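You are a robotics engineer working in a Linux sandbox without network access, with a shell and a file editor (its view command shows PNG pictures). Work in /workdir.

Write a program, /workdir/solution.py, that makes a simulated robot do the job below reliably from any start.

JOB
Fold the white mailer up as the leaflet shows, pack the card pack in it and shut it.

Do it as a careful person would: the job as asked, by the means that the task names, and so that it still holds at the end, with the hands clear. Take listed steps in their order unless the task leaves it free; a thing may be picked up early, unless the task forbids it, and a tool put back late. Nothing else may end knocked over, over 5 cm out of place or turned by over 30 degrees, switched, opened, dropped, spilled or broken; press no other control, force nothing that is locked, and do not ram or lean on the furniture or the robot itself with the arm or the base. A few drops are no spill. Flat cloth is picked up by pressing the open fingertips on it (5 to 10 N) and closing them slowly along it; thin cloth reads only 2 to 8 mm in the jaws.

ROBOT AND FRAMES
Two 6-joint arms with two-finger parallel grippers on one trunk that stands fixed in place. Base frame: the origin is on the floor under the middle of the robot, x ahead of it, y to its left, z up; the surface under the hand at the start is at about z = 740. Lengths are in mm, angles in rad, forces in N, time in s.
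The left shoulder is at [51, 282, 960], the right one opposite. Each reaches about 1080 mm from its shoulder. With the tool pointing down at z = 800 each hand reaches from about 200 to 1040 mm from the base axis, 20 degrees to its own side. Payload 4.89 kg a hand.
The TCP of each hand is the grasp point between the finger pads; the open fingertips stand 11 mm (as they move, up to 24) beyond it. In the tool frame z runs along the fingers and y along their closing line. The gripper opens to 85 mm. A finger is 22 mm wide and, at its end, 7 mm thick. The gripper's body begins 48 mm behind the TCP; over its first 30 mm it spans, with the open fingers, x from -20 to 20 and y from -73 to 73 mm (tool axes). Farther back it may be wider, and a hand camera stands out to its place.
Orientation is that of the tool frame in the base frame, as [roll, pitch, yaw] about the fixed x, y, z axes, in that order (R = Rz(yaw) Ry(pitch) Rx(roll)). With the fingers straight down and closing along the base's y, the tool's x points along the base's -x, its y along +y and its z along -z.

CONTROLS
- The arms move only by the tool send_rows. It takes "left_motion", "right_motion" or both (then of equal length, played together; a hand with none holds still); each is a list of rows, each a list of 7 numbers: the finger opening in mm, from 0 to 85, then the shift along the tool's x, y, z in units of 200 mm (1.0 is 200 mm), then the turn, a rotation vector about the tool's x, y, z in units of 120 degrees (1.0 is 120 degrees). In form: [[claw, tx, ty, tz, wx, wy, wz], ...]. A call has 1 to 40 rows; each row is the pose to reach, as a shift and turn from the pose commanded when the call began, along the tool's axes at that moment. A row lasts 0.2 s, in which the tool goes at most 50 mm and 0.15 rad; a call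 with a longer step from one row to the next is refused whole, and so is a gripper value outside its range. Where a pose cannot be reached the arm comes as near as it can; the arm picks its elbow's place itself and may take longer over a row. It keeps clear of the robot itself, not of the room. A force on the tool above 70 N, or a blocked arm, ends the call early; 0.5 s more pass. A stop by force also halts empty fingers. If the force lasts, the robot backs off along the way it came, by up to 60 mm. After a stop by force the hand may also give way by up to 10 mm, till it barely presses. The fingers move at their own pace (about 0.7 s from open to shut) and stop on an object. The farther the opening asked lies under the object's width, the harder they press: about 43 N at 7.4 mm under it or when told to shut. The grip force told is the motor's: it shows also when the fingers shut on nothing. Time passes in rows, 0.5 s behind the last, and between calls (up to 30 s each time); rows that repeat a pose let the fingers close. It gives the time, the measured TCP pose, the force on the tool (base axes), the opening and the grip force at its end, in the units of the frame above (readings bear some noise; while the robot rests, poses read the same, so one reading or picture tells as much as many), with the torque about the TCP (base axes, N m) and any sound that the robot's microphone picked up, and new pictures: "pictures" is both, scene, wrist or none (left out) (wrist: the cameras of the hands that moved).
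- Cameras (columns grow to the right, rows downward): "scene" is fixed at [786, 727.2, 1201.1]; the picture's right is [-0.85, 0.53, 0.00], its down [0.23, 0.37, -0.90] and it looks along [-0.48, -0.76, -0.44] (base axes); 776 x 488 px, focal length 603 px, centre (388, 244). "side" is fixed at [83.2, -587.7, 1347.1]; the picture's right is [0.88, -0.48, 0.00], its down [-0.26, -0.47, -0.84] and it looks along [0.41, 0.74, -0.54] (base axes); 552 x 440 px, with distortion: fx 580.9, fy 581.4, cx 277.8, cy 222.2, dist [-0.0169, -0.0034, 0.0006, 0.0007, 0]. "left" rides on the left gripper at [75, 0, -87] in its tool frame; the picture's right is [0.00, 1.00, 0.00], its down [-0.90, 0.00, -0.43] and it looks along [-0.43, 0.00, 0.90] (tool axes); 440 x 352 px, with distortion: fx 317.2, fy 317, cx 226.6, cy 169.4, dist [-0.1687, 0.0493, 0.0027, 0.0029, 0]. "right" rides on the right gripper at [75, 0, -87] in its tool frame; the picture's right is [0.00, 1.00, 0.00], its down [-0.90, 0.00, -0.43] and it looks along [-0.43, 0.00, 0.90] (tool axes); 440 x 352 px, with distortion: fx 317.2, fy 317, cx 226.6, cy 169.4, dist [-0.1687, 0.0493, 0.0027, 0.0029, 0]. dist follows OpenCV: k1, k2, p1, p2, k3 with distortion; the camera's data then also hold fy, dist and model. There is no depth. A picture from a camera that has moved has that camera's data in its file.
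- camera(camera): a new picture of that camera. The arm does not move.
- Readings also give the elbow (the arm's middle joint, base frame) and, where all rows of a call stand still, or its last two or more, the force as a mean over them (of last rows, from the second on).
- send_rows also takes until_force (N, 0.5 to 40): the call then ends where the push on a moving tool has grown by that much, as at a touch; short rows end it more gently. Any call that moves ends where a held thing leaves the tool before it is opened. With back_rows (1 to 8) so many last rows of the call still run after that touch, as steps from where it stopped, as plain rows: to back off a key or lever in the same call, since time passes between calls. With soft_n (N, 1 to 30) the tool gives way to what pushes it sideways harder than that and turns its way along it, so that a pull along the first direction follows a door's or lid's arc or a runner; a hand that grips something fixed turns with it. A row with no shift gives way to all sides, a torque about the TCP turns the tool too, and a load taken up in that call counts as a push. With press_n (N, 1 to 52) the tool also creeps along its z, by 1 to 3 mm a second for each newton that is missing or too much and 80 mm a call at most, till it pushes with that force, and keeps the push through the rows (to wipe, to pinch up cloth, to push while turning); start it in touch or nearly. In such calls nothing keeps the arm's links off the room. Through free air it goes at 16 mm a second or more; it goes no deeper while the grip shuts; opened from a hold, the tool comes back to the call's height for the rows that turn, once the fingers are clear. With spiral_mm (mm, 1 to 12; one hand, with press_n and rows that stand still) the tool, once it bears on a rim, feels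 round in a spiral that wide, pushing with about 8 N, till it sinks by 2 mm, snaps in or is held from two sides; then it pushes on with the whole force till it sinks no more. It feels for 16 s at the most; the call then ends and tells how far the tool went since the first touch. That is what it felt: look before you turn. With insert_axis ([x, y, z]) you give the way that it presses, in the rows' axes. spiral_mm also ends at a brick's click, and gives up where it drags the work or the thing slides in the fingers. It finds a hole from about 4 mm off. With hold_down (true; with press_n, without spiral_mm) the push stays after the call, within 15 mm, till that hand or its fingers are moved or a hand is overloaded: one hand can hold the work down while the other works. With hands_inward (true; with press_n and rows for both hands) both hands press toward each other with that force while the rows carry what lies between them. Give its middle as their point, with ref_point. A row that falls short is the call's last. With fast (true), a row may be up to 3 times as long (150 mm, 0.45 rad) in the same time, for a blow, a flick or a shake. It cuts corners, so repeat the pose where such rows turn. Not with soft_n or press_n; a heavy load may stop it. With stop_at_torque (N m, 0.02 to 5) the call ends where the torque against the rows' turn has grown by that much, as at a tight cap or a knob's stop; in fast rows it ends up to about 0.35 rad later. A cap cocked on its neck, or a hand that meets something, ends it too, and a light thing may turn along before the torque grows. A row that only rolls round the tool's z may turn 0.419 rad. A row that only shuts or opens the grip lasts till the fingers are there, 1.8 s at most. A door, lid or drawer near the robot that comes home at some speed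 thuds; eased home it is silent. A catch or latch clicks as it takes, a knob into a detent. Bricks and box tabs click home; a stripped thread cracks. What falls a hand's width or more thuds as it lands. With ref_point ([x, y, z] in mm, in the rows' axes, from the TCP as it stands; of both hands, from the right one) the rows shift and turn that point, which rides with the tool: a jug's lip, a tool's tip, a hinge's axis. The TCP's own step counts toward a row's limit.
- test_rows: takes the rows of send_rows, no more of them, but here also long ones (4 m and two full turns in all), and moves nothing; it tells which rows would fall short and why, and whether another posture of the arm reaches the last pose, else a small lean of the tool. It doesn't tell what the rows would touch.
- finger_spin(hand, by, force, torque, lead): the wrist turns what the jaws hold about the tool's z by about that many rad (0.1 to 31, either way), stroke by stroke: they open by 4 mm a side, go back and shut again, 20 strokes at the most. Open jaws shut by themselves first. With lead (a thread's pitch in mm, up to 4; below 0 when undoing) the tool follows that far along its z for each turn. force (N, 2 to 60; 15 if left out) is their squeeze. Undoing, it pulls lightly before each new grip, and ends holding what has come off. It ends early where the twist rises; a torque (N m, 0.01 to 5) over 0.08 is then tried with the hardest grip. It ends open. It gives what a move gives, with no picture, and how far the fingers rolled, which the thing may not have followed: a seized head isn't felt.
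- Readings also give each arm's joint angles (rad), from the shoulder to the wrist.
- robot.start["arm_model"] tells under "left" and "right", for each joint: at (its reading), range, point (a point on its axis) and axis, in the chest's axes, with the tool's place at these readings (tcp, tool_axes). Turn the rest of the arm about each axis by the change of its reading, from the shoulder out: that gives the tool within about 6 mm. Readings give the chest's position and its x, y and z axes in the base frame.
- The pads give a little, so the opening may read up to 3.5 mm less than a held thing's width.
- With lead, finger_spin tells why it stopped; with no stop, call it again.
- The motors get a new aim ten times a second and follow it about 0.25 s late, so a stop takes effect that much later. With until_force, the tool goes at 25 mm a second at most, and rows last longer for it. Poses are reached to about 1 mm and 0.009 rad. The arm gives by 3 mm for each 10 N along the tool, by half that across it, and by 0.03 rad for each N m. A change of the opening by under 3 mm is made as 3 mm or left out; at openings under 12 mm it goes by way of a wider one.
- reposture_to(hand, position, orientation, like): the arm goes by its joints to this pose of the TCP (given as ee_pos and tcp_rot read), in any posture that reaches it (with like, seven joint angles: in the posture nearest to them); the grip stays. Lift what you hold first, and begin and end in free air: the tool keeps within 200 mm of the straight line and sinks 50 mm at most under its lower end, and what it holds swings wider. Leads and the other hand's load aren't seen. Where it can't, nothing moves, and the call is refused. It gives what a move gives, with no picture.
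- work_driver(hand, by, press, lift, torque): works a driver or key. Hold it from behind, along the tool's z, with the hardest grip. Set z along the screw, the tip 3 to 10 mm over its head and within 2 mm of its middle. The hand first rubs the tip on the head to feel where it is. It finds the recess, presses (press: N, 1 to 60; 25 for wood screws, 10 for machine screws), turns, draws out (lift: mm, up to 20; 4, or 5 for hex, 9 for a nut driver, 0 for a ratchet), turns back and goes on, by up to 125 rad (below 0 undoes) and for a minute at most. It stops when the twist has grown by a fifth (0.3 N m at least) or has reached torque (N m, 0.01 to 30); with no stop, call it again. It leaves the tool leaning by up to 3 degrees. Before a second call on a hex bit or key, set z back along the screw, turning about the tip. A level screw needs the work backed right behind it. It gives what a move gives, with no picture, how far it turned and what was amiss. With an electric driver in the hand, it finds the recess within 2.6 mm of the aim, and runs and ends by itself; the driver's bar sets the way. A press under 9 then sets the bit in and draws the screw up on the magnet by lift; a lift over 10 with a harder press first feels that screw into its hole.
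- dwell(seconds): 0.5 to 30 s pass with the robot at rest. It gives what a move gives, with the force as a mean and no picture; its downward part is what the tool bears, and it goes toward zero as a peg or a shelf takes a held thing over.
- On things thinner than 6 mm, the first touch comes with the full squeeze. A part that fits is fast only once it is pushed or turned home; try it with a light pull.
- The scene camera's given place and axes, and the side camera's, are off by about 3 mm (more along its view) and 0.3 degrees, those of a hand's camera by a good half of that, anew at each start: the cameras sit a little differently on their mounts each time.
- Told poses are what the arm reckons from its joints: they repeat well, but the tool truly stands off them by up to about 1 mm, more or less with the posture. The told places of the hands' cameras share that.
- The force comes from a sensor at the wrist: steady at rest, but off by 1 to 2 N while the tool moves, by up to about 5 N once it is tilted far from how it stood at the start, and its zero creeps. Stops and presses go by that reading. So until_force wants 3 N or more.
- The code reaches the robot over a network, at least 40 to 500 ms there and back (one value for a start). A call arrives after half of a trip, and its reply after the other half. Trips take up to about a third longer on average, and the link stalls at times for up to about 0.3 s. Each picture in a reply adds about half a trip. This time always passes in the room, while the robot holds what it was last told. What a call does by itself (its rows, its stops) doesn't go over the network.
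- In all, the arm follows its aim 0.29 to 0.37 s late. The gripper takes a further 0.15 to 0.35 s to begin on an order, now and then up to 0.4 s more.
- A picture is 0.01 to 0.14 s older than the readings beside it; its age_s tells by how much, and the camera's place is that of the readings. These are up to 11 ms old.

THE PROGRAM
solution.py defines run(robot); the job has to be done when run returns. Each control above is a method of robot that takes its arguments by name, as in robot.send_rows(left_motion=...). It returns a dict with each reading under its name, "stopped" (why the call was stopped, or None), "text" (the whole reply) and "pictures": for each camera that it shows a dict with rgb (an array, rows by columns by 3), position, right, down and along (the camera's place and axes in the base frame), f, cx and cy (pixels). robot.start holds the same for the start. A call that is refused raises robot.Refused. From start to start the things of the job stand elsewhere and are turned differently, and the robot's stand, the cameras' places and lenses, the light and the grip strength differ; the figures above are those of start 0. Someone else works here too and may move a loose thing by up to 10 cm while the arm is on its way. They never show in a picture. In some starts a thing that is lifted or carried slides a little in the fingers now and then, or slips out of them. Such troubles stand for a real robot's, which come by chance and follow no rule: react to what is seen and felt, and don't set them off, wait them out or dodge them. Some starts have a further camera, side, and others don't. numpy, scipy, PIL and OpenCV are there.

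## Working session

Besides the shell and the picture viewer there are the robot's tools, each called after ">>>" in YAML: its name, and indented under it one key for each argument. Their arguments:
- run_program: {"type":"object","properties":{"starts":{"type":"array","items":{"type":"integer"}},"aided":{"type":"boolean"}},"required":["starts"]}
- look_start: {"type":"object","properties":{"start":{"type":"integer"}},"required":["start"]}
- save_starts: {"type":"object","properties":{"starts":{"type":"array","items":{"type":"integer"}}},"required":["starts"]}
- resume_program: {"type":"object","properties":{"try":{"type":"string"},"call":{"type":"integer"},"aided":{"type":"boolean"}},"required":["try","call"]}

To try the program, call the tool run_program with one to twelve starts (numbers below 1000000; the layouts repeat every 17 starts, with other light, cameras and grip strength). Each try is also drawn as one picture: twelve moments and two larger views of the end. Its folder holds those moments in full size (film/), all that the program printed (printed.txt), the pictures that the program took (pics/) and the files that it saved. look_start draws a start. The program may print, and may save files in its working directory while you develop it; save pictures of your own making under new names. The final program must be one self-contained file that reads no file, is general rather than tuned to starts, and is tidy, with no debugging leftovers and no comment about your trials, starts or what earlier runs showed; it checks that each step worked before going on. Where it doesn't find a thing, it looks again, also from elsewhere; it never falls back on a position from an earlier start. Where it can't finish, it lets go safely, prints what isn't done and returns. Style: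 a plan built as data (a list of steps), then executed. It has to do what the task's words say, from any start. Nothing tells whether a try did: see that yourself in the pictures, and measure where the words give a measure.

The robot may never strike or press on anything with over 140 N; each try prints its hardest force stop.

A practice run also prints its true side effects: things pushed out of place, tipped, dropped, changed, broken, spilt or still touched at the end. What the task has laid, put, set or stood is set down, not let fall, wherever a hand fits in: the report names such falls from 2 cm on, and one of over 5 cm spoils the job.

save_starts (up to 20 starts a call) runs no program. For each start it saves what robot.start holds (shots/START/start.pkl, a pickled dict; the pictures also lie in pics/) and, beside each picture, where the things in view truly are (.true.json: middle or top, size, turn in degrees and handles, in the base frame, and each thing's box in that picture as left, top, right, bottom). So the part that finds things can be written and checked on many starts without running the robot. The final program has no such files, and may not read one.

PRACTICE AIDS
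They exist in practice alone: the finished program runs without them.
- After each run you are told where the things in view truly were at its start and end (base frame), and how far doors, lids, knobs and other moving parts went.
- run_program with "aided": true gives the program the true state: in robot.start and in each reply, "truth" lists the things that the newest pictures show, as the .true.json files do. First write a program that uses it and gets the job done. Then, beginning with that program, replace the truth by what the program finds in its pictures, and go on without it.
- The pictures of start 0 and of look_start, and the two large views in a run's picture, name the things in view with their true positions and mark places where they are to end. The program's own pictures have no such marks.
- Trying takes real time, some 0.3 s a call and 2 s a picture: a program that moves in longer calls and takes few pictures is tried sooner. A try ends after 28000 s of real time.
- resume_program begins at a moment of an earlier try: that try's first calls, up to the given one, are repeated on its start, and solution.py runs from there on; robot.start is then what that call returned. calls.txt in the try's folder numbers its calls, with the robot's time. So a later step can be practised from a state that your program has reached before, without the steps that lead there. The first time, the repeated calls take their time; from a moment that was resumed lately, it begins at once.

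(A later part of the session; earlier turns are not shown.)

```bash
cd /workdir; cat dev/p1_core.py dev/p3_steps.py
```

```text
"""Folds the white mailer, packs the card pack in it and shuts the lid.

Motions are written in the mailer's own frame: origin under the middle of its base, u towards the
lid, v to the left, z up from the table.  Lengths are in mm, angles in degrees, forces in N.
"""
import re
from contextlib import suppress
from functools import partial
from typing import Callable, NamedTuple

import cv2
import numpy as np
from scipy.ndimage import gaussian_filter1d, map_coordinates
from scipy.spatial.transform import Rotation

U, V, Z = np.eye(3)
LEFT, RIGHT = 1, -1
HAND = {LEFT: "left", RIGHT: "right"}
TABLE = 740.0
HALF = 0.75


class Trouble(Exception):
    """A step did not go as planned."""


# ---------------------------------------------------------------- geometry

def vec(*parts):
    return np.array(parts, float)


def unit(a):
    return np.asarray(a, float) / np.linalg.norm(a)


def cos(deg):
    return np.cos(np.radians(deg))


def sin(deg):
    return np.sin(np.radians(deg))


def wrap(deg, period=360.0):
    return (deg + period / 2) % period - period / 2


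def turn(axis, deg):
    return Rotation.from_rotvec(unit(axis) * np.radians(deg)).as_matrix()


def span(first, last, step):
    """Evenly spaced values from first to last, at most step apart."""
    return np.linspace(first, last, max(2, int(np.ceil(abs(last - first) / step)) + 1))


def attitude(camera, towards=U, lean=0.0):
    """Tool axes: fingers down, camera on the given side, the wrist then leant towards a direction."""
    x = unit(camera)
    return turn(np.cross(Z, towards), lean) @ np.column_stack([x, np.cross(-Z, x), -Z])


def tip_length(opening):
    """How far the fingertips stand beyond the TCP."""
    return np.interp(opening, [0, 20, 40, 55, 70, 85], [24.2, 24.1, 22.7, 20.3, 16.6, 11.2])


TOE = np.array([(a * x, b * y, z) for x, y, z in ((8.5, 6.5, 0), (11, 6.5, -2.5), (9, 12.5, -6))
                for a in (1, -1) for b in (1, -1)])


def toe_on(point, normal, axes):
    """Where the tip of the shut fingers is when they touch a face with this normal at this point."""
    corners = TOE @ axes.T
    depth = -corners @ normal
    weight = np.exp((depth - depth.max()) / 1.5)
    contact = weight @ corners / weight.sum()
    return point - contact + normal * (depth.max() + contact @ normal)


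class Site:
    """A frame that lies on the table."""

    def __init__(self, x, y, yaw):
        self.origin, self.yaw, self.axes = vec(x, y, TABLE), yaw, turn(Z, yaw)

    def point(self, p):
        return self.origin + np.asarray(p, float) @ self.axes.T

    def local(self, p):
        return (np.asarray(p, float) - self.origin) @ self.axes

    def pose(self, tip, axes, opening=0.0):
        """The TCP pose and opening that put the point midway between the fingertips at tip."""
        axes = self.axes @ axes
        return self.point(tip) - axes[:, 2] * tip_length(opening), axes, opening


# ---------------------------------------------------------------- arms

class Arms:
    """Sends lists of poses to the hands and keeps track of what was commanded and read."""

    def __init__(self, robot):
        self.robot, self.reply = robot, robot.start
        self.aim = {s: (*self.measured(s), float(np.clip(self.width(s), 0, 85))) for s in HAND}
        self.heard = ""

    def measured(self, side):
        name = HAND[side]
        return vec(*self.reply[name + "_ee_pos"]), Rotation.from_euler("xyz", self.reply[name + "_tcp_rot"]).as_matrix()

    def width(self, side):
        return self.reply[HAND[side] + "_width"]

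    def force(self, side):
        return vec(*self.reply[HAND[side] + "_contact_force"])

    def tip(self, side):
        place, axes = self.measured(side)
        return place + axes[:, 2] * tip_length(self.width(side))

    def resync(self, side):
        self.aim[side] = (*self.measured(side), self.aim[side][2])

    def _steps(self, side, poses, step):
        place, axes, _ = self.aim[side]
        out = []
        for goal, goal_axes, opening in poses:
            swing = Rotation.from_matrix(axes.T @ goal_axes).as_rotvec()
            n = max(1, int(np.ceil(max(np.linalg.norm(goal - place) / step, np.linalg.norm(swing) / 0.14))))
            out += [(place + (goal - place) * i / n, axes @ Rotation.from_rotvec(swing * i / n).as_matrix(), opening)
                    for i in range(1, n + 1)]
            place, axes = goal, goal_axes
        return out

    def _rows(self, side, poses):
        place, axes, _ = self.aim[side]
        return [[float(opening), *(axes.T @ (p - place) / 200).tolist(),
                 *(Rotation.from_matrix(axes.T @ r).as_rotvec(degrees=True) / 120).tolist()] for p, r, opening in poses]

    def move(self, ways, step=40.0, **options):
        """Moves hands through poses, step mm a row.  True if a touch asked for by until_force ended it."""
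        paths = {s: self._steps(s, poses, step) for s, poses in ways.items()}
        count = max(map(len, paths.values()))
        paths = {s: path + path[-1:] * (count - len(path)) for s, path in paths.items()}
        for first in range(0, count, 40):
            part = {s: path[first:first + 40] for s, path in paths.items()}
            self.reply = self.robot.send_rows(**{HAND[s] + "_motion": self._rows(s, part[s]) for s in part}, **options)
            self.heard += self.reply["text"]
            self.aim.update({s: part[s][-1] for s in part})
            stopped = self.reply["stopped"]
            short = [s for s in part if HAND[s] + " hand out of reach" in self.reply["text"]]
            for s in part if stopped else short:
                self.resync(s)
            if stopped and "held thing left" in stopped:
                done = first + int(re.search(r"row (\d+)", stopped).group(1)) - 1
                return self.move({s: path[done:] for s, path in paths.items()}, step, **options)
            if stopped and "as much as was asked" in stopped:
                return True
            if stopped:
                raise Trouble("a move was stopped: " + stopped)
            if any(np.linalg.norm(self.aim[s][0] - part[s][-1][0]) > 4 for s in short):
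                raise Trouble("a pose is out of reach")
        return False

    def grip(self, side, opening):
        self.move({side: [(*self.aim[side][:2], opening)]})
        return self.width(side)

    def press(self, side, newtons):
        """Presses straight down and keeps the push up until this hand moves again."""
        _, axes, opening = self.aim[side]
        self.reply = self.robot.send_rows(**{HAND[side] + "_motion": [[float(opening)] + [0.0] * 6] * 8}, press_n=newtons,
                                          hold_down=True, insert_axis=(axes.T @ -Z).tolist())
        self.resync(side)
        if self.force(side)[2] < 0.6 * newtons:
            raise Trouble("the hand found nothing to hold down")

    def wait(self, seconds):
        self.reply = self.robot.dwell(seconds=seconds)


# ---------------------------------------------------------------- basic moves

UPRIGHT = attitude(-U)
CAMERA_MOUNT, CAMERA_TILT = vec(75, 0, -87), 25.4
LOOKOUT = {LEFT: 103, RIGHT: 228}
NEAREST_FINGER, FARTHEST_LEFT = 238, 262


def go(job, side, *poses, step=40.0, **options):
    """Moves one hand through poses (tip, axes[, opening]) given in the mailer's frame."""
    return job.arms.move({side: [job.site.pose(*pose) for pose in poses]}, step, **options)


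def approach(job, side, *poses):
    """Moves one hand through free air; the next move is reckoned from where it then really is."""
    go(job, side, *poses, poses[-1])
    job.arms.resync(side)


def now(job, side):
    """The commanded tip, axes and opening of a hand in the mailer's frame."""
    place, axes, opening = job.arms.aim[side]
    return job.site.local(place + axes[:, 2] * tip_length(opening)), job.site.axes.T @ axes, opening


def shift(job, side, by, step=40.0):
    tip, axes, opening = now(job, side)
    go(job, side, (tip + by, axes, opening), step=step)


def aimed(target, bearing, tilt, distance):
    """The pose, fingers open, in which the hand's camera looks at target from this bearing and tilt."""
    away = vec(cos(bearing), sin(bearing), 0)
    axes = attitude(away, away, tilt - CAMERA_TILT)
    eye = target + distance * (away * sin(tilt) + Z * cos(tilt))
    return eye - axes @ CAMERA_MOUNT + axes[:, 2] * tip_length(85), axes, 85


def park(job, *sides, swerve=0):
    """Takes hands up and out to their own sides, from where their cameras see the mailer."""
    ways = {}
    for side in sides:
        tip, axes, opening = now(job, side)
        lookout = aimed(vec(15, 0, 40), LOOKOUT[side] + swerve - job.site.yaw, 40, 380)
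        way = [(vec(tip[0], tip[1], max(tip[2], 130)), axes, opening), lookout, lookout, lookout]
        ways[side] = [job.site.pose(*pose) for pose in way]
    job.arms.move(ways)
    for side in sides:
        job.arms.resync(side)


def let_go(job, side, opening=34):
    job.arms.grip(side, opening)
    shift(job, side, -70 * now(job, side)[1][:, 2])


def holds_pack(job):
    return 50 < job.arms.width(RIGHT) < 60 and job.arms.aim[RIGHT][2] < 48


def retreat(job):
    """Lets go of whatever the hands are at, draws them back the way their fingers point and parks them."""
    for side in (RIGHT, LEFT):
        job.arms.resync(side)
        tip, _, opening = now(job, side)
        with suppress(Trouble):
            if side == RIGHT and holds_pack(job):
                touch_down(job, side, tip[2])
        with suppress(Trouble):
            if tip[2] < 150:
                width = job.arms.width(side)
                let_go(job, side, min(width + 14, 85) if width > opening + 0.7 else opening)
    park(job, LEFT, RIGHT)


def reach_in(job, side, tip, axes, opening, along=None):
    """Comes up to a pose from 100 mm back; the last stretch ends at any touch."""
    along = axes[:, 2] if along is None else along
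    approach(job, side, (tip - 100 * along, axes, opening), (tip - 45 * along, axes, opening))
    if go(job, side, (tip, axes, opening), step=5, until_force=7):
        raise Trouble("something is in the hand's way")


def hold(job, side, at, axes, opening, newtons=35):
    """Pins the board to the table with two spread fingertips."""
    reach_in(job, side, vec(*at, 15), axes, opening, -Z)
    job.arms.press(side, newtons)
    job.confirm(-side)


def pinch(job, side):
    if not 0.7 < job.arms.grip(side, 0) < 4:
        raise Trouble("the fingers did not shut on the board")


def flap_point(hinge, out, angle, reach):
    """A point on the outer face of a flap that is folded up by angle, and that face's normal."""
    normal = out * sin(angle) - Z * cos(angle)
    return hinge + HALF * Z + reach * (out * cos(angle) + Z * sin(angle)) + HALF * normal, normal


def touch_down(job, side, depth):
    """Lowers a hand gently until it bears on something, and gives the height of its tip there."""
    tip, axes, opening = now(job, side)
    if not go(job, side, (tip - depth * Z, axes, opening), step=2, until_force=4):
        raise Trouble("the hand touched nothing")
    return job.site.local(job.arms.tip(side))[2]


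def lift_edge(job, side, hinge, out, length, axes, angle):
    """Raises a flap off the table: the side of the fingertip presses on its edge and carries it up."""
    start = hinge + out * (length + 14)
    approach(job, side, (start + 110 * Z, axes), (start + 7 * Z, axes))
    floor = touch_down(job, side, 14) + 0.2

    def at(a, r):
        return hinge + out * (6.5 + r * cos(a)) + Z * (floor + r * sin(a)), axes
    radius = length - 2
    go(job, side, at(0, length + 7), at(0, radius), step=2)
    while (push := job.arms.force(side) @ job.site.axes @ out) < 6.3:
        radius -= np.clip((7.5 - push) / 1.7, 1, 3)
        if radius < length - 12:
            raise Trouble("the finger did not catch the edge")
        go(job, side, at(0, radius), step=2)
    go(job, side, *[at(a, radius) for a in span(0, angle, 4)], step=4)
    go(job, side, at(angle, length + 20), step=8)


def swing(job, side, hinge, out, axes, first, last, seconds=0.0):
    """Folds a raised 47 mm wall from angle first to angle last with the toe of an upright finger."""
    def at(a, back=0.0):
        if a < 85:
            tip = hinge + out * (11 - 2.0 + 47 * cos(a)) + Z * max(1.0, 47 * sin(a) - 12)
        else:
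            tip = toe_on(*flap_point(hinge, out, a, 35), axes)
        return tip + out * back, axes
    clear = hinge + out * (47 + 11 + 8)
    approach(job, side, (clear + 70 * Z, axes), (clear + Z * at(first)[0][2], axes))
    go(job, side, *[at(a) for a in span(first, last, 5)], step=8)
    if seconds:
        job.arms.wait(seconds)
    go(job, side, *[at(a, 5) for a in span(last, 35, 8)], at(35, 18), step=20)


# ---------------------------------------------------------------- folding steps

def over_base(job):
    """Tool axes for pinning the base: leaning away from the other hand, with the wrist mid-range."""
    bearing = np.clip(75 - job.site.yaw, 15, 105)
    towards = vec(cos(bearing), sin(bearing), 0)
    return attitude(-towards, towards, 35)


def lack_of_room(job):
    return NEAREST_FINGER - job.site.point(vec(-112, -35, 0))[0]


def has_room(job):
    return lack_of_room(job) <= 0


def make_room(job):
    """Slides the flat blank away from the robot, so that a finger can stand at its front edge."""
    reach_in(job, LEFT, vec(10, 20, 14), over_base(job), 50, -Z)
    touch_down(job, LEFT, 16)
    job.confirm(RIGHT)
    shift(job, LEFT, -2 * Z); job.note('pressed')
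    shift(job, LEFT, (1.2 * lack_of_room(job) + 8) * job.site.axes[0], 5); job.note('slid')
    shift(job, LEFT, 20 * Z)


def start_front(job):
    hold(job, LEFT, (18, 45), over_base(job), 50)
    hinge = vec(-51, -35, 0)
    if job.folds["front"] < 8:
        lift_edge(job, RIGHT, hinge, -U, 47, attitude(-V), 40)
    swing(job, RIGHT, hinge, -U, UPRIGHT, 10, 112)


def on_front(wall, reach=22.0, opening=0.0, flip=0.0):
    """The right hand's pose on the front wall at this slope, with the base flipped up about the back crease."""
    tip = vec(51 - 102 * cos(flip), -25, HALF + 102 * sin(flip)) + reach * vec(-cos(wall), 0, sin(wall))
    return tip, turn(V, wall - 90) @ attitude(-V, -V, 15), opening


def take_front(job):
    """Pinches the half-raised front wall and gives the grip's distance from its crease."""
    wall = np.clip(job.folds["front"] + 20, 66, 90)
    reach_in(job, RIGHT, *on_front(wall, opening=50))
    pinch(job, RIGHT)
    shift(job, RIGHT, 3 * Z)
    return (touch_down(job, RIGHT, 16) - HALF) / sin(wall)


def is_placed(job):
    """Whether the mailer lies where both hands can work round it."""
    return np.linalg.norm(job.work_site().origin - job.site.origin) < 12 and abs(job.site.yaw) < 5


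def carry(job):
    """Draws the mailer to the work site by its front wall."""
    first, last = job.site, job.work_site()
    take_front(job)
    tip, axes, _ = now(job, RIGHT)
    way = [Site(*(first.origin + k * (last.origin - first.origin))[:2], first.yaw * (1 - k)) for k in span(0, 1, 0.05)]
    place, *rest = job.arms.aim[LEFT]
    job.arms.move({RIGHT: [site.pose(tip + 1.5 * Z, axes) for site in way],
                   LEFT: [(place + site.origin - first.origin, *rest) for site in way]}, 12)
    job.site = last
    let_go(job, RIGHT, 50)


def crease_back(job, angle=151):
    """Holds the lid down, swings the base over the back wall by the front wall and brings it back."""
    towards = vec(cos(60), sin(60), 0)
    hold(job, LEFT, (182, 52), attitude(-towards, towards, 40), 0, 30)
    reach = take_front(job)

    def at(flip, wall):
        return on_front(wall, reach, flip=flip)
    go(job, RIGHT, *[at(a, np.interp(a, [0, 25, angle], [70, 84, 130])) for a in span(0, angle, 5)], step=12)
    job.arms.wait(10); job.note('over')
    go(job, RIGHT, *[at(a, np.interp(a, [25, angle], [84, 130])) for a in span(angle, 84, 5)], step=12)
    shift(job, LEFT, vec(0, 10, 25))
    go(job, LEFT, (vec(130, 250, 120), now(job, LEFT)[1]))
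    go(job, RIGHT, *[at(a, 102) for a in span(84, 5, 5)], at(1, 110), at(1, 72), step=12)
    let_go(job, RIGHT, 50)


def overbend_back(job, angle):
    """Presses the back wall far down over the base, so that it springs back no farther than upright."""
    axes, hinge = turn(U, 14) @ attitude(-V, U, 30), vec(51, 25, 0)

    def at(a, back=0.0):
        return toe_on(*flap_point(hinge, U, a, 35), axes) + back * U, axes
    behind = at(90, 58)[0]
    aside = behind + vec(0, -215, 50)
    wide = (vec(-20, -230, 170), attitude(-V))
    approach(job, RIGHT, wide, (aside + 50 * Z, attitude(-V)), (aside, axes), (behind + 10 * Z, axes))
    go(job, RIGHT, *[at(a) for a in span(90, angle, 5)], step=8)
    job.arms.wait(12); job.note('over')
    go(job, RIGHT, *[at(a, 3) for a in span(angle, 90, 8)], (behind, axes), step=12)
    go(job, RIGHT, (aside, axes), (aside + 50 * Z, attitude(-V)), wide)


def crease_walls(job):
    hold(job, LEFT, (0, 156), attitude(-V, V, 40), 60)
    if job.folds["back"] < 86:
        overbend_back(job, 170)
    swing(job, RIGHT, vec(-51, 25, 0), -U, UPRIGHT, 20, 150 + 5 * job.attempt, 12)


def hold_front(job, side, lean=22):
    """Pinches the front wall near one end, which holds the tray and leaves its other side free."""
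    axes = turn(V, -1) @ attitude(side * V, side * V, lean)
    tip = vec(-51.3, side * 42, 17.75)
    reach_in(job, side, tip, axes, 34)
    pinch(job, side)
    shift(job, side, 2 * Z)
    touch_down(job, side, 12)
    job.confirm(-side)


def fold_ear(job, side, end, begin, angle):
    """Sweeps the ear at one end (-1 front, 1 back) of a side in past square, so that it stays there."""
    axes = attitude(-U, side * V, 43)
    hinge = vec(end * 52.5, side * 83.4, 0)

    def at(a, back=0.0):
        normal = end * U * cos(a) + side * V * sin(a)
        reach = np.interp(a, [20, 80], [38, 32])
        tip = toe_on(hinge + reach * (side * V * cos(a) - end * U * sin(a)) + (HALF + back) * normal, normal, axes)
        return vec(tip[0], tip[1], 15), axes
    first = at(begin, 5)[0]
    approach(job, side, (first + vec(0, side * 80, 70), axes), (first + vec(0, side * 20, 18), axes), (first, axes))
    go(job, side, *[at(a) for a in span(begin, angle, 8)], step=8)
    go(job, side, *[at(a, 3) for a in span(angle, 60, 10)], step=12)
    shift(job, side, vec(0, side * 80, 70))


def fold_ears(job, side):
    hold_front(job, -side)
    for end, name in ((-1, "front"), (1, "back")):
        fold = job.folds[f"{HAND[side]} {name} ear"]
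        if fold < 72:
            fold_ear(job, side, end, fold - 8, 158 + 3 * job.attempt)
    let_go(job, -side)


def raise_side(job, side):
    """Tips the tray so that a finger gets under a side flap, and carries its edge up along a wide arc."""
    def at(a, radius):
        lean = np.interp(a, [30, 60], [35, 12])
        face = radius * vec(0, side * cos(a), sin(a)) + vec(-10, side * 85.8, 0)
        axes = attitude(-side * V, side * V, lean)
        return face - 11 * axes[:, 0] + 15 * axes[:, 2], axes
    tip, axes, _ = level = now(job, -side)
    pivot, roll = vec(0, -side * 86.5, 0), turn(side * U, 7)
    go(job, -side, (pivot + roll @ (tip - pivot), roll @ axes), step=4)
    first, lifted = at(17, 118), at(27, 96)
    approach(job, side, (first[0] + 90 * Z, first[1]), first)
    go(job, side, at(17, 100), at(19, 96), at(23, 95), lifted, step=5)
    job.arms.move({-side: [job.site.pose(*level)], side: [job.site.pose(*at(29, 92))]}, step=3)
    go(job, side, *[at(a, np.interp(a, [29, 60, 92], [92, 88, 86])) for a in span(29, 92, 4)], step=7)
    go(job, side, at(75, 88), at(55, 95), at(45, 125), step=15)


def roll_side(job, side):
    """Stands the outer wall up with one finger while the other rolls the inner wall over and into its slot."""
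    hold_front(job, -side)
    if job.folds[HAND[side] + " outer"] < 25:
        raise_side(job, side)
    job.arms.heard = ""

    def at(v, z, lean, opening):
        """The pose with the tip of the outer finger's pad at v, z."""
        tip = vec(-10, side * (v - opening / 2 * cos(lean)), z + opening / 2 * sin(lean))
        return tip, attitude(-U, side * V, lean), opening
    approach(job, side, at(205, 60, 50, 24), at(195, 20, 50, 24))
    go(job, side, at(152, 18, 50, 24), at(136, 22, 50, 36), at(120, 28, 50, 48), at(100, 31, 50, 48), at(85.5, 32, 50, 48), step=7)
    go(job, side, at(85.5, 30, 38, 48), at(85.5, 27, 25, 45), at(85.5, 22, 12, 41), at(85.5, 14, 0, 36), at(85.5, 10, 0, 30),
       *[at(86, z, 0, opening) for opening, z in ((26, 12), (22, 14), (19, 16), (16, 18), (12, 21), (12, 23), (8, 25), (8, 27))],
       step=4); job.note('rolled')
    go(job, side, *[at(85.8, 25, 0, 5)] * 3, step=3)
    go(job, side, at(85.8, 8, 0, 5), step=2); job.note('stroked')
    job.arms.grip(side, 30)
    shift(job, side, 70 * Z)
    for u in (0, 15, -15):
        approach(job, side, (vec(u, side * 83, 58), UPRIGHT))
        touch_down(job, side, 16)
        shift(job, side, -3 * Z, 2); job.note('pressed')
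        shift(job, side, 14 * Z)
        if "click" in job.arms.heard:
            job.latch(side)
            break
    shift(job, side, 40 * Z)
    let_go(job, -side)
```

```bash
cd /workdir; cat dev/p4_lid.py dev/p5_plan.py dev/log.py dev/mk.sh
```

```text
# ---------------------------------------------------------------- packing and shutting

LID_HINGE = vec(51, 0, 47.85)
LID, TUCK, WING_HINGE = 99.6, 41.8, 77.5


def take_pack(job):
    """Hovers over the pack until the camera shows it right below, then takes it across its width."""
    for _ in range(4):
        before = job.pack
        centre, along = job.site.local(before.origin), job.site.axes.T @ before.axes[:, 0]
        axes = attitude(along if along @ (1, 0.3, 0) < 0 else -along)
        approach(job, RIGHT, (centre + 130 * Z, axes, 85), (centre + 75 * Z, axes, 85))
        if not job.see_pack(job.views(RIGHT), before.origin, 120):
            approach(job, RIGHT, (centre + 240 * Z, axes, 85))
            if not job.see_pack(job.views(RIGHT), before.origin, 200):
                job.pack_lost = True
                raise Trouble("the pack is not under the hand")
        elif np.linalg.norm(job.pack.origin - before.origin) < 7 and abs(wrap(job.pack.yaw - before.yaw, 180)) < 4:
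            break
    else:
        raise Trouble("the pack does not stay in its place")
    centre = job.site.local(job.pack.origin)
    go(job, RIGHT, (centre + 45 * Z, axes, 85))
    if job.arms.move({RIGHT: [(*job.site.pose(centre + 9 * Z, axes, 56)[:2], 85)]}, 5, until_force=6):
        raise Trouble("a finger came down on the pack")
    job.arms.grip(RIGHT, 46); job.note('gripped')
    bring_pack(job, axes, [centre + 22 * Z], 10)
    return centre, axes


def bring_pack(job, axes, tips, step):
    """Moves the held pack, and checks that it is still held."""
    go(job, RIGHT, *[(tip, axes, 46) for tip in tips], step=step); job.note('brought')
    if not holds_pack(job):
        job.pack_lost = True
        raise Trouble("the pack is not between the fingers")


def pack_is_aside(job):
    return job.work_site().origin[1] < FARTHEST_LEFT


def move_pack_aside(job):
    centre, axes = take_pack(job)
    bring_pack(job, axes, [centre + 22 * Z - 130 * job.site.axes[1]], 20)
    touch_down(job, RIGHT, 20)
    job.pack_lost = True
    let_go(job, RIGHT, 85)


def pack_in(job):
    """Brings the pack low over the table, lifts it over the side wall and sets it down in the tray."""
    hold_front(job, LEFT, 28)
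    centre, _ = take_pack(job)
    axes = attitude(-V)
    bring_pack(job, axes, [centre + 22 * Z, vec(-30, -160, 22)], 25)
    bring_pack(job, axes, [vec(-30, -160, 68), vec(-30, -8, 68)], 25)
    bring_pack(job, axes, [vec(0, -8, 68), vec(0, -8, 27)], 8)
    touch_down(job, RIGHT, 23)
    job.arms.grip(RIGHT, 64); job.note('released')
    job.pack_lost = True
    go(job, RIGHT, (vec(0, -8, 62), axes, 64), (vec(-40, -8, 75), axes, 64), step=10)
    let_go(job, LEFT, 14)


def is_packed(job):
    u, v, _ = job.site.local(job.pack.origin)
    return abs(u) < 30 and abs(v) < 45


def sideways(side):
    return attitude(side * V, side * V, 60)


def hold_lid(job, side):
    """Pinches the upright lid through a wing that is still flat."""
    axes, tip = sideways(side), vec(51, side * 58, 102)
    go(job, side, (tip - 130 * axes[:, 2], axes, 70))
    reach_in(job, side, tip, axes, 70)
    pinch(job, side)
    job.confirm(-side)


def fold_tuck(job, angle=132):
    hinge = LID_HINGE + vec(0, -10, LID)

    def at(a, back=0.0):
        normal = U * cos(a) + Z * sin(a)
        return toe_on(hinge + 30 * (Z * cos(a) - U * sin(a)) + (HALF + back) * normal, normal, UPRIGHT), UPRIGHT
    first = at(0, 12)[0]
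    approach(job, RIGHT, (vec(first[0], first[1], 230), UPRIGHT), (first, UPRIGHT))
    go(job, RIGHT, *[at(a) for a in span(0, angle, 8)], step=8); job.note('tuck')
    go(job, RIGHT, *[at(a, 3) for a in span(angle, 60, 10)], step=12)
    go(job, RIGHT, (vec(0, -40, 220), UPRIGHT), (vec(30, -220, 220), UPRIGHT))


def fold_wing(job, side, gap):
    """Sweeps a wing in with the front finger, then squeezes it against the lid until the jaws are gap apart."""
    axes, opening = sideways(side), 70

    def at(v, ahead, opening=opening):
        """The pose with the tip of the front finger's pad at v and so far ahead of the lid."""
        return vec(51 - ahead + opening / 2, side * v, 100), axes, opening
    first = at(98, -26)
    approach(job, side, (first[0] - 70 * axes[:, 2], axes, opening), first)
    go(job, side, at(98, -10), at(98, 5), at(92, 17), at(82, 24), at(68, 26), at(56, 24), at(46, 22), step=6)
    go(job, side, at(44, 26, 52), at(40, gap / 2, gap), step=6)
    job.arms.grip(side, gap); job.note('squeezed')


def leave_wing(job, side):
    axes = sideways(side)
    go(job, side, (vec(40, side * 44, 100), axes, 40), (vec(30, side * 50, 103), axes, 62), step=5)
    shift(job, side, -110 * axes[:, 2], 15)


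def fold_lid_flaps(job):
    hold_lid(job, LEFT)
    fold_tuck(job)
    fold_wing(job, RIGHT, 0)
    let_go(job, LEFT, 20)
    fold_wing(job, LEFT, 8)
    leave_wing(job, LEFT)
    leave_wing(job, RIGHT)


def on_lid(slope, reach):
    """A point on the outer face of the lid while that stands at this slope."""
    return LID_HINGE + reach * vec(-cos(slope), 0, sin(slope)) + HALF * vec(sin(slope), 0, cos(slope))


def crease_lid(job):
    """Draws the lid down by its top corner; pushing it from behind would only slide the tray."""
    axes = attitude(-V)

    def at(slope):
        return on_lid(slope, LID) + vec(np.interp(slope, [50, 90], [2, -2]), 0, 0.5), axes
    first = at(90)[0]
    approach(job, RIGHT, (first + vec(0, -20, 70), axes), (first + 14 * Z, axes))
    go(job, RIGHT, *[at(slope) for slope in span(90, 30, 3)], step=3); job.note('creased')
    go(job, RIGHT, *[(on_lid(slope, LID) + 5 * Z, axes) for slope in span(30, 70, 8)], (vec(10, 0, 175), axes), step=12)


def shut_lid(job):
    """The rear fingertip lowers the lid while the front pad keeps the tuck flap inside the front wall."""
    def at(slope, reach, opening, tilt=6):
        axes = attitude(-V, -U, tilt)
        return on_lid(slope, reach) - vec(cos(tilt), 0, sin(tilt)) * opening / 2, axes, opening
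    behind = attitude(V, vec(cos(50), sin(50), 0), 45)
    stop = toe_on(vec(50, 5, 38), U, behind)
    approach(job, RIGHT, (vec(-10, 0, 200), attitude(-V), 78), at(72, 84, 78))
    go(job, RIGHT, at(60, 80, 78), at(50, 72, 78), at(42, 62, 78), step=4); job.note('half')
    approach(job, LEFT, (vec(60, 200, 120), behind), (stop + vec(25, 110, 40), behind), (stop + vec(14, 0, 0), behind))
    go(job, LEFT, (stop, behind), step=4); job.note('backed')
    go(job, RIGHT, at(39, 55, 68), at(38, 50, 62), at(36, 45, 56), at(36, 45, 56), step=3); job.note('in')
    go(job, RIGHT, at(30, 41, 56), at(24, 39, 56), step=2); job.note('24')
    go(job, RIGHT, at(19, 40.5, 56), at(12, 43, 56), step=2); job.note('12')
    go(job, RIGHT, at(11, 43, 70, 3), at(11, 43, 70, 3), step=4)
    go(job, RIGHT, at(-2, 43, 70, 0), step=2); job.note('down')
    shift(job, RIGHT, vec(-10, 0, 50), 10); job.note('free')
    go(job, RIGHT, (vec(-30, 0, 75), attitude(-V)))
    go(job, RIGHT, (vec(-30, 0, 47), attitude(-V)), step=4, until_force=8); job.note('shut')
    shift(job, RIGHT, 50 * Z, 10)
    go(job, LEFT, (stop + vec(15, 0, 0), behind), (stop + vec(25, 110, 40), behind))


# ---------------------------------------------------------------- looking

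STATIONS = [((410, 180), (410, -140)), ((360, 330), (360, 20)), ((460, 40), (400, -290))]
WELL_SEEN = 0.6


class Job:
    """What is known of the mailer and the pack, kept up to date from the hands' cameras."""

    def __init__(self, robot):
        self.robot, self.arms = robot, Arms(robot)
        self.mounts = {side: np.zeros(6) for side in HAND}
        self.site = self.pack = self.free_depth = None
        self.folds = dict.fromkeys(MAILER.names[1:], 0.0)
        self.creased, self.latched = {"lid"}, set()
        self.pack_lost, self.attempt = True, 0

    def views(self, *sides):
        return [View(self.robot.camera(camera=HAND[side])["pictures"][HAND[side]], side) for side in sides]

    def overlook(self, station):
        """Pictures from straight above two places on the table."""
        table = Site(0, 0, 0)
        self.arms.move({side: [table.pose(*aimed(vec(*at, 0), 180, 0, 440))] * 4 for side, at in zip(HAND, station)})
        return self.views(*HAND)

    def see_pack(self, views, near, reach):
        found = spot_pack(views, self.mounts, near, reach)
        if found:
            self.pack, self.pack_lost = found, False
        return found is not None

    def seek_pack(self):
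        if not any(self.see_pack(self.overlook(station), vec(420, 0), 400) for station in STATIONS):
            raise Trouble("the card pack is nowhere to be seen")

    def survey(self):
        """Finds the flat blank and the pack; the blank also shows how the cameras sit on their mounts."""
        for station in STATIONS:
            above = self.overlook(station)
            self.see_pack(above, vec(420, 0), 400)
            sighting = Sighting(MAILER, above, self.mounts)
            site = sighting.settle(sighting.search(Site(400, 120, 0), self.folds, 260, 180, 12.0), self.folds)[0]
            if sighting.share(site, self.folds) > 0.5:
                break
        else:
            raise Trouble("the blank is nowhere to be seen")
        self.site = site
        self.free_depth = site.point(MAILER.edges(self.folds)[0])[:, 0].max()
        park(self, LEFT, RIGHT)
        aside = self.look()
        if np.linalg.norm(self.site.origin - site.origin) < 6:
            self.site = Sighting(MAILER, above + aside, self.mounts).settle(self.site, self.folds, calibrate=True)[0]

    def look(self, hoped={}, went_well=True):
        """Finds the mailer and its folds anew; where that fails or it has moved far, looks again."""
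        self.creased |= set(hoped)
        loose = [name for name in self.folds if name in self.creased - self.latched]
        guesses = ({**self.folds, **hoped}, self.folds)[::1 if went_well else -1]
        for swerve in (0, -20, 20, None):
            views = self.views(*HAND)
            sighting = Sighting(MAILER, views, self.mounts)
            site, folds = sighting.follow(self.site, *guesses, loose)
            seen = sighting.share(site, folds) > WELL_SEEN
            moved = np.linalg.norm(site.origin - self.site.origin) > 30
            self.site = site if seen else self.site
            if seen and not moved:
                self.folds = folds
                self.see_pack(views, vec(420, 0), 400)
                return views
            if swerve is not None:
                park(self, LEFT, RIGHT, swerve=swerve)
        raise Trouble("the mailer cannot be made out")

    def confirm(self, side):
        """Makes sure with the free hand's camera that the mailer was not moved while the other hand came."""
        sighting = Sighting(MAILER, self.views(side), self.mounts)
        here, elsewhere = (sighting.score(sighting.search(self.site, self.folds, *wide), self.folds, 1.5)[0]
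                           for wide in ((2, 1, 1.5), (110, 30, 6.0)))
        self.note(f'confirm {here:.0f} {elsewhere:.0f}')
        if elsewhere > 1.4 * max(here, 0) + 8:
            raise Trouble("the mailer has been moved")

    def latch(self, side):
        """Takes note that a double wall has clicked home, after which its panels are square."""
        names = [f"{HAND[side]} {part}" for part in ("front ear", "back ear", "rim", "inner")]
        self.folds.update(dict.fromkeys(names, 90.0))
        self.latched.update(names)

    def work_site(self):
        """Clear of the pack, in reach of both hands, and with a flat lid no farther out than the blank lay."""
        x = 426 if self.folds["back"] > 45 else np.clip(self.free_depth - 242, 352, 426)
        corners = self.pack.point([(u, v, 0) for u in (46, -46) for v in (28, -28)])
        return Site(x, max(120, corners[:, 1].max() + 240), 0)


# ---------------------------------------------------------------- the plan

class Step(NamedTuple):
    """One step: the folds it usually leaves, the least that will do, and any other test of its success."""
    what: str
    act: Callable
    usual: dict = {}
    least: dict = {}
    test: Callable = lambda job: True
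    needs: tuple = ()
    tries: int = 3

    def done(self, job):
        return all(job.folds[name] >= angle for name, angle in self.least.items()) and self.test(job)


def plan():
    room = Step("make room at the blank's front edge", make_room, test=has_room, tries=4)
    find = Step("find the card pack", Job.seek_pack, test=lambda job: not job.pack_lost, tries=1)
    aside = Step("move the card pack out of the way", move_pack_aside, test=pack_is_aside, needs=(find,))
    place = Step("draw the mailer to the work site", carry, test=is_placed, needs=(aside,))
    splayed = {f"{hand} {end} ear": angle for hand in HAND.values() for end, angle in (("front", -10), ("back", -33))}
    steps = [Step("start the front crease", start_front, {"front": 55}, {"front": 35}, needs=(find, room)),
             Step("start the back crease", crease_back, {"front": 50, "back": 76}, {"back": 55}, needs=(place,)),
             Step("stand the front and back walls up", crease_walls, {"front": 90, "back": 97, **splayed},
                  {"front": 85, "back": 86}, needs=(place,))]
    for side in (RIGHT, LEFT):
        ears = [f"{HAND[side]} {end} ear" for end in ("front", "back")]
        steps.append(Step(f"fold the {HAND[side]} ears in", partial(fold_ears, side=side),
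                          {"back": 89, **dict.fromkeys(ears, 83)}, dict.fromkeys(ears, 66), needs=(place,)))
    for side in (RIGHT, LEFT):
        outer, inner = HAND[side] + " outer", HAND[side] + " inner"
        steps.append(Step(f"roll the {HAND[side]} wall over", partial(roll_side, side=side), {outer: 89}, {outer: 85},
                          lambda job, inner=inner: inner in job.latched, needs=(place,)))
    flaps = {"tuck": 70, "left wing": 96, "right wing": 100}
    return steps + [
        Step("put the card pack in", pack_in, test=is_packed, needs=(find,), tries=4),
        Step("fold the tuck flap and the wings", fold_lid_flaps, flaps, {"tuck": 58, "left wing": 86, "right wing": 86}),
        Step("crease the lid", crease_lid, {"lid": 29}, {"lid": 20}),
        Step("shut the lid", shut_lid, {"lid": 90, "tuck": 90}, {"lid": 86})]


def execute(job, step):
    """Does a step, after those it needs, and looks at the result; tries again where that falls short."""
    for attempt in range(step.tries + 1):
        for other in step.needs:
            if not step.done(job):
                execute(job, other)
        if step.done(job):
            return
        if attempt == step.tries:
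            raise Trouble(f"every try to {step.what} has failed")
        job.attempt, went_well = attempt, True
        try:
            step.act(job)
            park(job, LEFT, RIGHT)
        except Trouble as trouble:
            print(f"A try to {step.what} was broken off: {trouble}."); job.note('trouble')
            went_well = False
            retreat(job)
        job.look(step.usual, went_well); job.note('== ' + step.what)


def run(robot):
    job, steps = Job(robot), plan()
    try:
        job.survey()
        while steps:
            execute(job, steps[0])
            del steps[0]
        print("The mailer is folded, packed and shut.")
    except (Trouble, robot.Refused) as trouble:
        print(f"Stopped: {trouble}.  Not done: " + "; ".join(step.what for step in steps) + ".")
        if job.site:
            with suppress(Trouble, robot.Refused):
                retreat(job)


import pickle
LONG={'front':'front wall','back':'back wall','lid':'lid','tuck':'tuck flap'}
for h in('left','right'): LONG.update({h+' front ear':h+' front ear',h+' back ear':h+' back ear',h+' wing':h+' lid wing',h+' outer':h+' outer wall',h+' rim':h+' wall top',h+' inner':h+' inner wall'})
SH=dict(zip(LONG,'F B Lid T lfe lbe lW lO lT lI rfe rbe rW rO rT rI'.split()))
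def truth(r):
    t=r.get('truth',[]); t=t if isinstance(t,list) else t['things']
    return {x['name'].replace('white mailer ',''):x for x in t}
class Spy:
    def __init__(s,r): s.r=r; s.calls=0; s.T={}; s.pics={}; s.snd=[]; s.start=r.start; s.Refused=r.Refused; s.fmax=0
    def __getattr__(s,n):
        def f(**k):
            r=getattr(s.r,n)(**k); s.calls+=1
            if n=='camera': s.T.update(truth(r)); s.pics[k['camera']]=r['pictures'][k['camera']]
            else: s.fmax=max(s.fmax,*[np.linalg.norm(r[h+'_contact_force']) for h in HAND.values()]); s.snd+=[l[:30] if 'held thing left' in l else l[:300] for l in r['text'].split('\n') if l.strip() and not re.match(r'(t:|left_|right_|chest|left joints|right joints)',l) and 'as much as was asked' not in l]
            return r
        return f
_Job=Job; _share=Sighting.share
def share(s,*a): share.last=_share(s,*a); return share.last
share.last=0; Sighting.share=share
PICS=False
class Job(_Job):
    def __init__(s,robot): _Job.__init__(s,Spy(robot)); s.n=0; s.dbg='side' if 'side' in robot.start['pictures'] else 'scene'; s.out=open('log.txt','w')
    def views(s,*sides):
        s.robot.T={}; s.robot.pics={}; v=_Job.views(s,*sides); s.dump('view'); return v
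    def dump(s,tag):
        r=s.robot; s.n+=1; cv2.imwrite(f'n{s.n:02d}_{tag}.png',np.hstack([p['rgb'][:,:,::-1] for p in r.pics.values()]))
        st=dict(site=s.site and (*s.site.origin[:2],s.site.yaw),pack=s.pack and (*s.pack.origin[:2],s.pack.yaw),folds=dict(s.folds),mounts=dict(s.mounts),creased=set(s.creased),latched=set(s.latched),free=s.free_depth,call=r.calls)
        pickle.dump(dict(tag=tag,pics=r.pics,truth=r.T,state=st),open(f'd{s.n:02d}_{tag}.pkl','wb'))
    def survey(s): _Job.survey(s); s.note('== survey '+' '.join(str(m[:3].round(1)) for m in s.mounts.values()))
    def note(s,tag):
        r=s.robot; big=tag[0]=='='
        if not big and not tag.startswith('confirm'):
            r.T={}
            if PICS or tag=='trouble': r.pics={}; r.camera(camera=s.dbg); s.dump(tag)
        T=r.T; m=T.get('white mailer'); L=f"[{s.n} c{r.calls} t{s.arms.reply['t']:.0f}] {tag}"
        if big: L+=f" @{s.site.origin[:2].round()} {s.site.yaw:.1f} sh{share.last:.2f} pk{getattr(spot_pack,'likeness',0):.2f}"
        if m: L+=f" err{(s.site.origin[:2]-m['centre'][:2]).round(1)} {wrap(s.site.yaw-m['yaw']-90):.0f}"
        if m and big and 'card pack' in T and s.pack: L+=f" perr{(s.pack.origin[:2]-T['card pack']['centre'][:2]).round()}"
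        for n in s.folds:
            t=T.get(LONG[n],{}).get('now')
            if big and n in s.creased-s.latched: L+=f" {SH[n]}={s.folds[n]:.0f}"+(f"/{t:.0f}" if t is not None and abs(t-s.folds[n])>2 else '')
            elif t is not None and abs(t-s.folds[n])>4: L+=f" {SH[n]}/{t:.0f}"
        if not big: L+=' F'+''.join(str(s.arms.force(h).round().astype(int)) for h in HAND)+' w'+str([round(s.arms.width(h),1) for h in HAND])
        else: L+=f' fmax{r.fmax:.0f}'; r.fmax=0
        print(re.sub(' +',' ',L),*dict.fromkeys(r.snd),file=s.out,flush=True); r.snd=[]
def resume(robot,path_state,first):
    job=Job(robot); st=path_state; job.site=Site(*st['site']); job.pack=Site(*st['pack']); job.folds=st['folds']; job.mounts={k:np.array(v) for k,v in st['mounts'].items()}; job.creased=set(st['creased']); job.latched=set(st['latched']); job.free_depth=st['free']; job.pack_lost=False
    steps=plan()
    job.look(steps[first-1].usual); job.note('== resumed')
    return job,steps[first:]
#!/bin/bash
# usage: mk.sh < extra
cd /workdir; cat dev/p1_core.py dev/p2_vision.py dev/p3_steps.py dev/p4_lid.py dev/p5_plan.py dev/log.py - > solution.py; python3 -m py_compile solution.py
```

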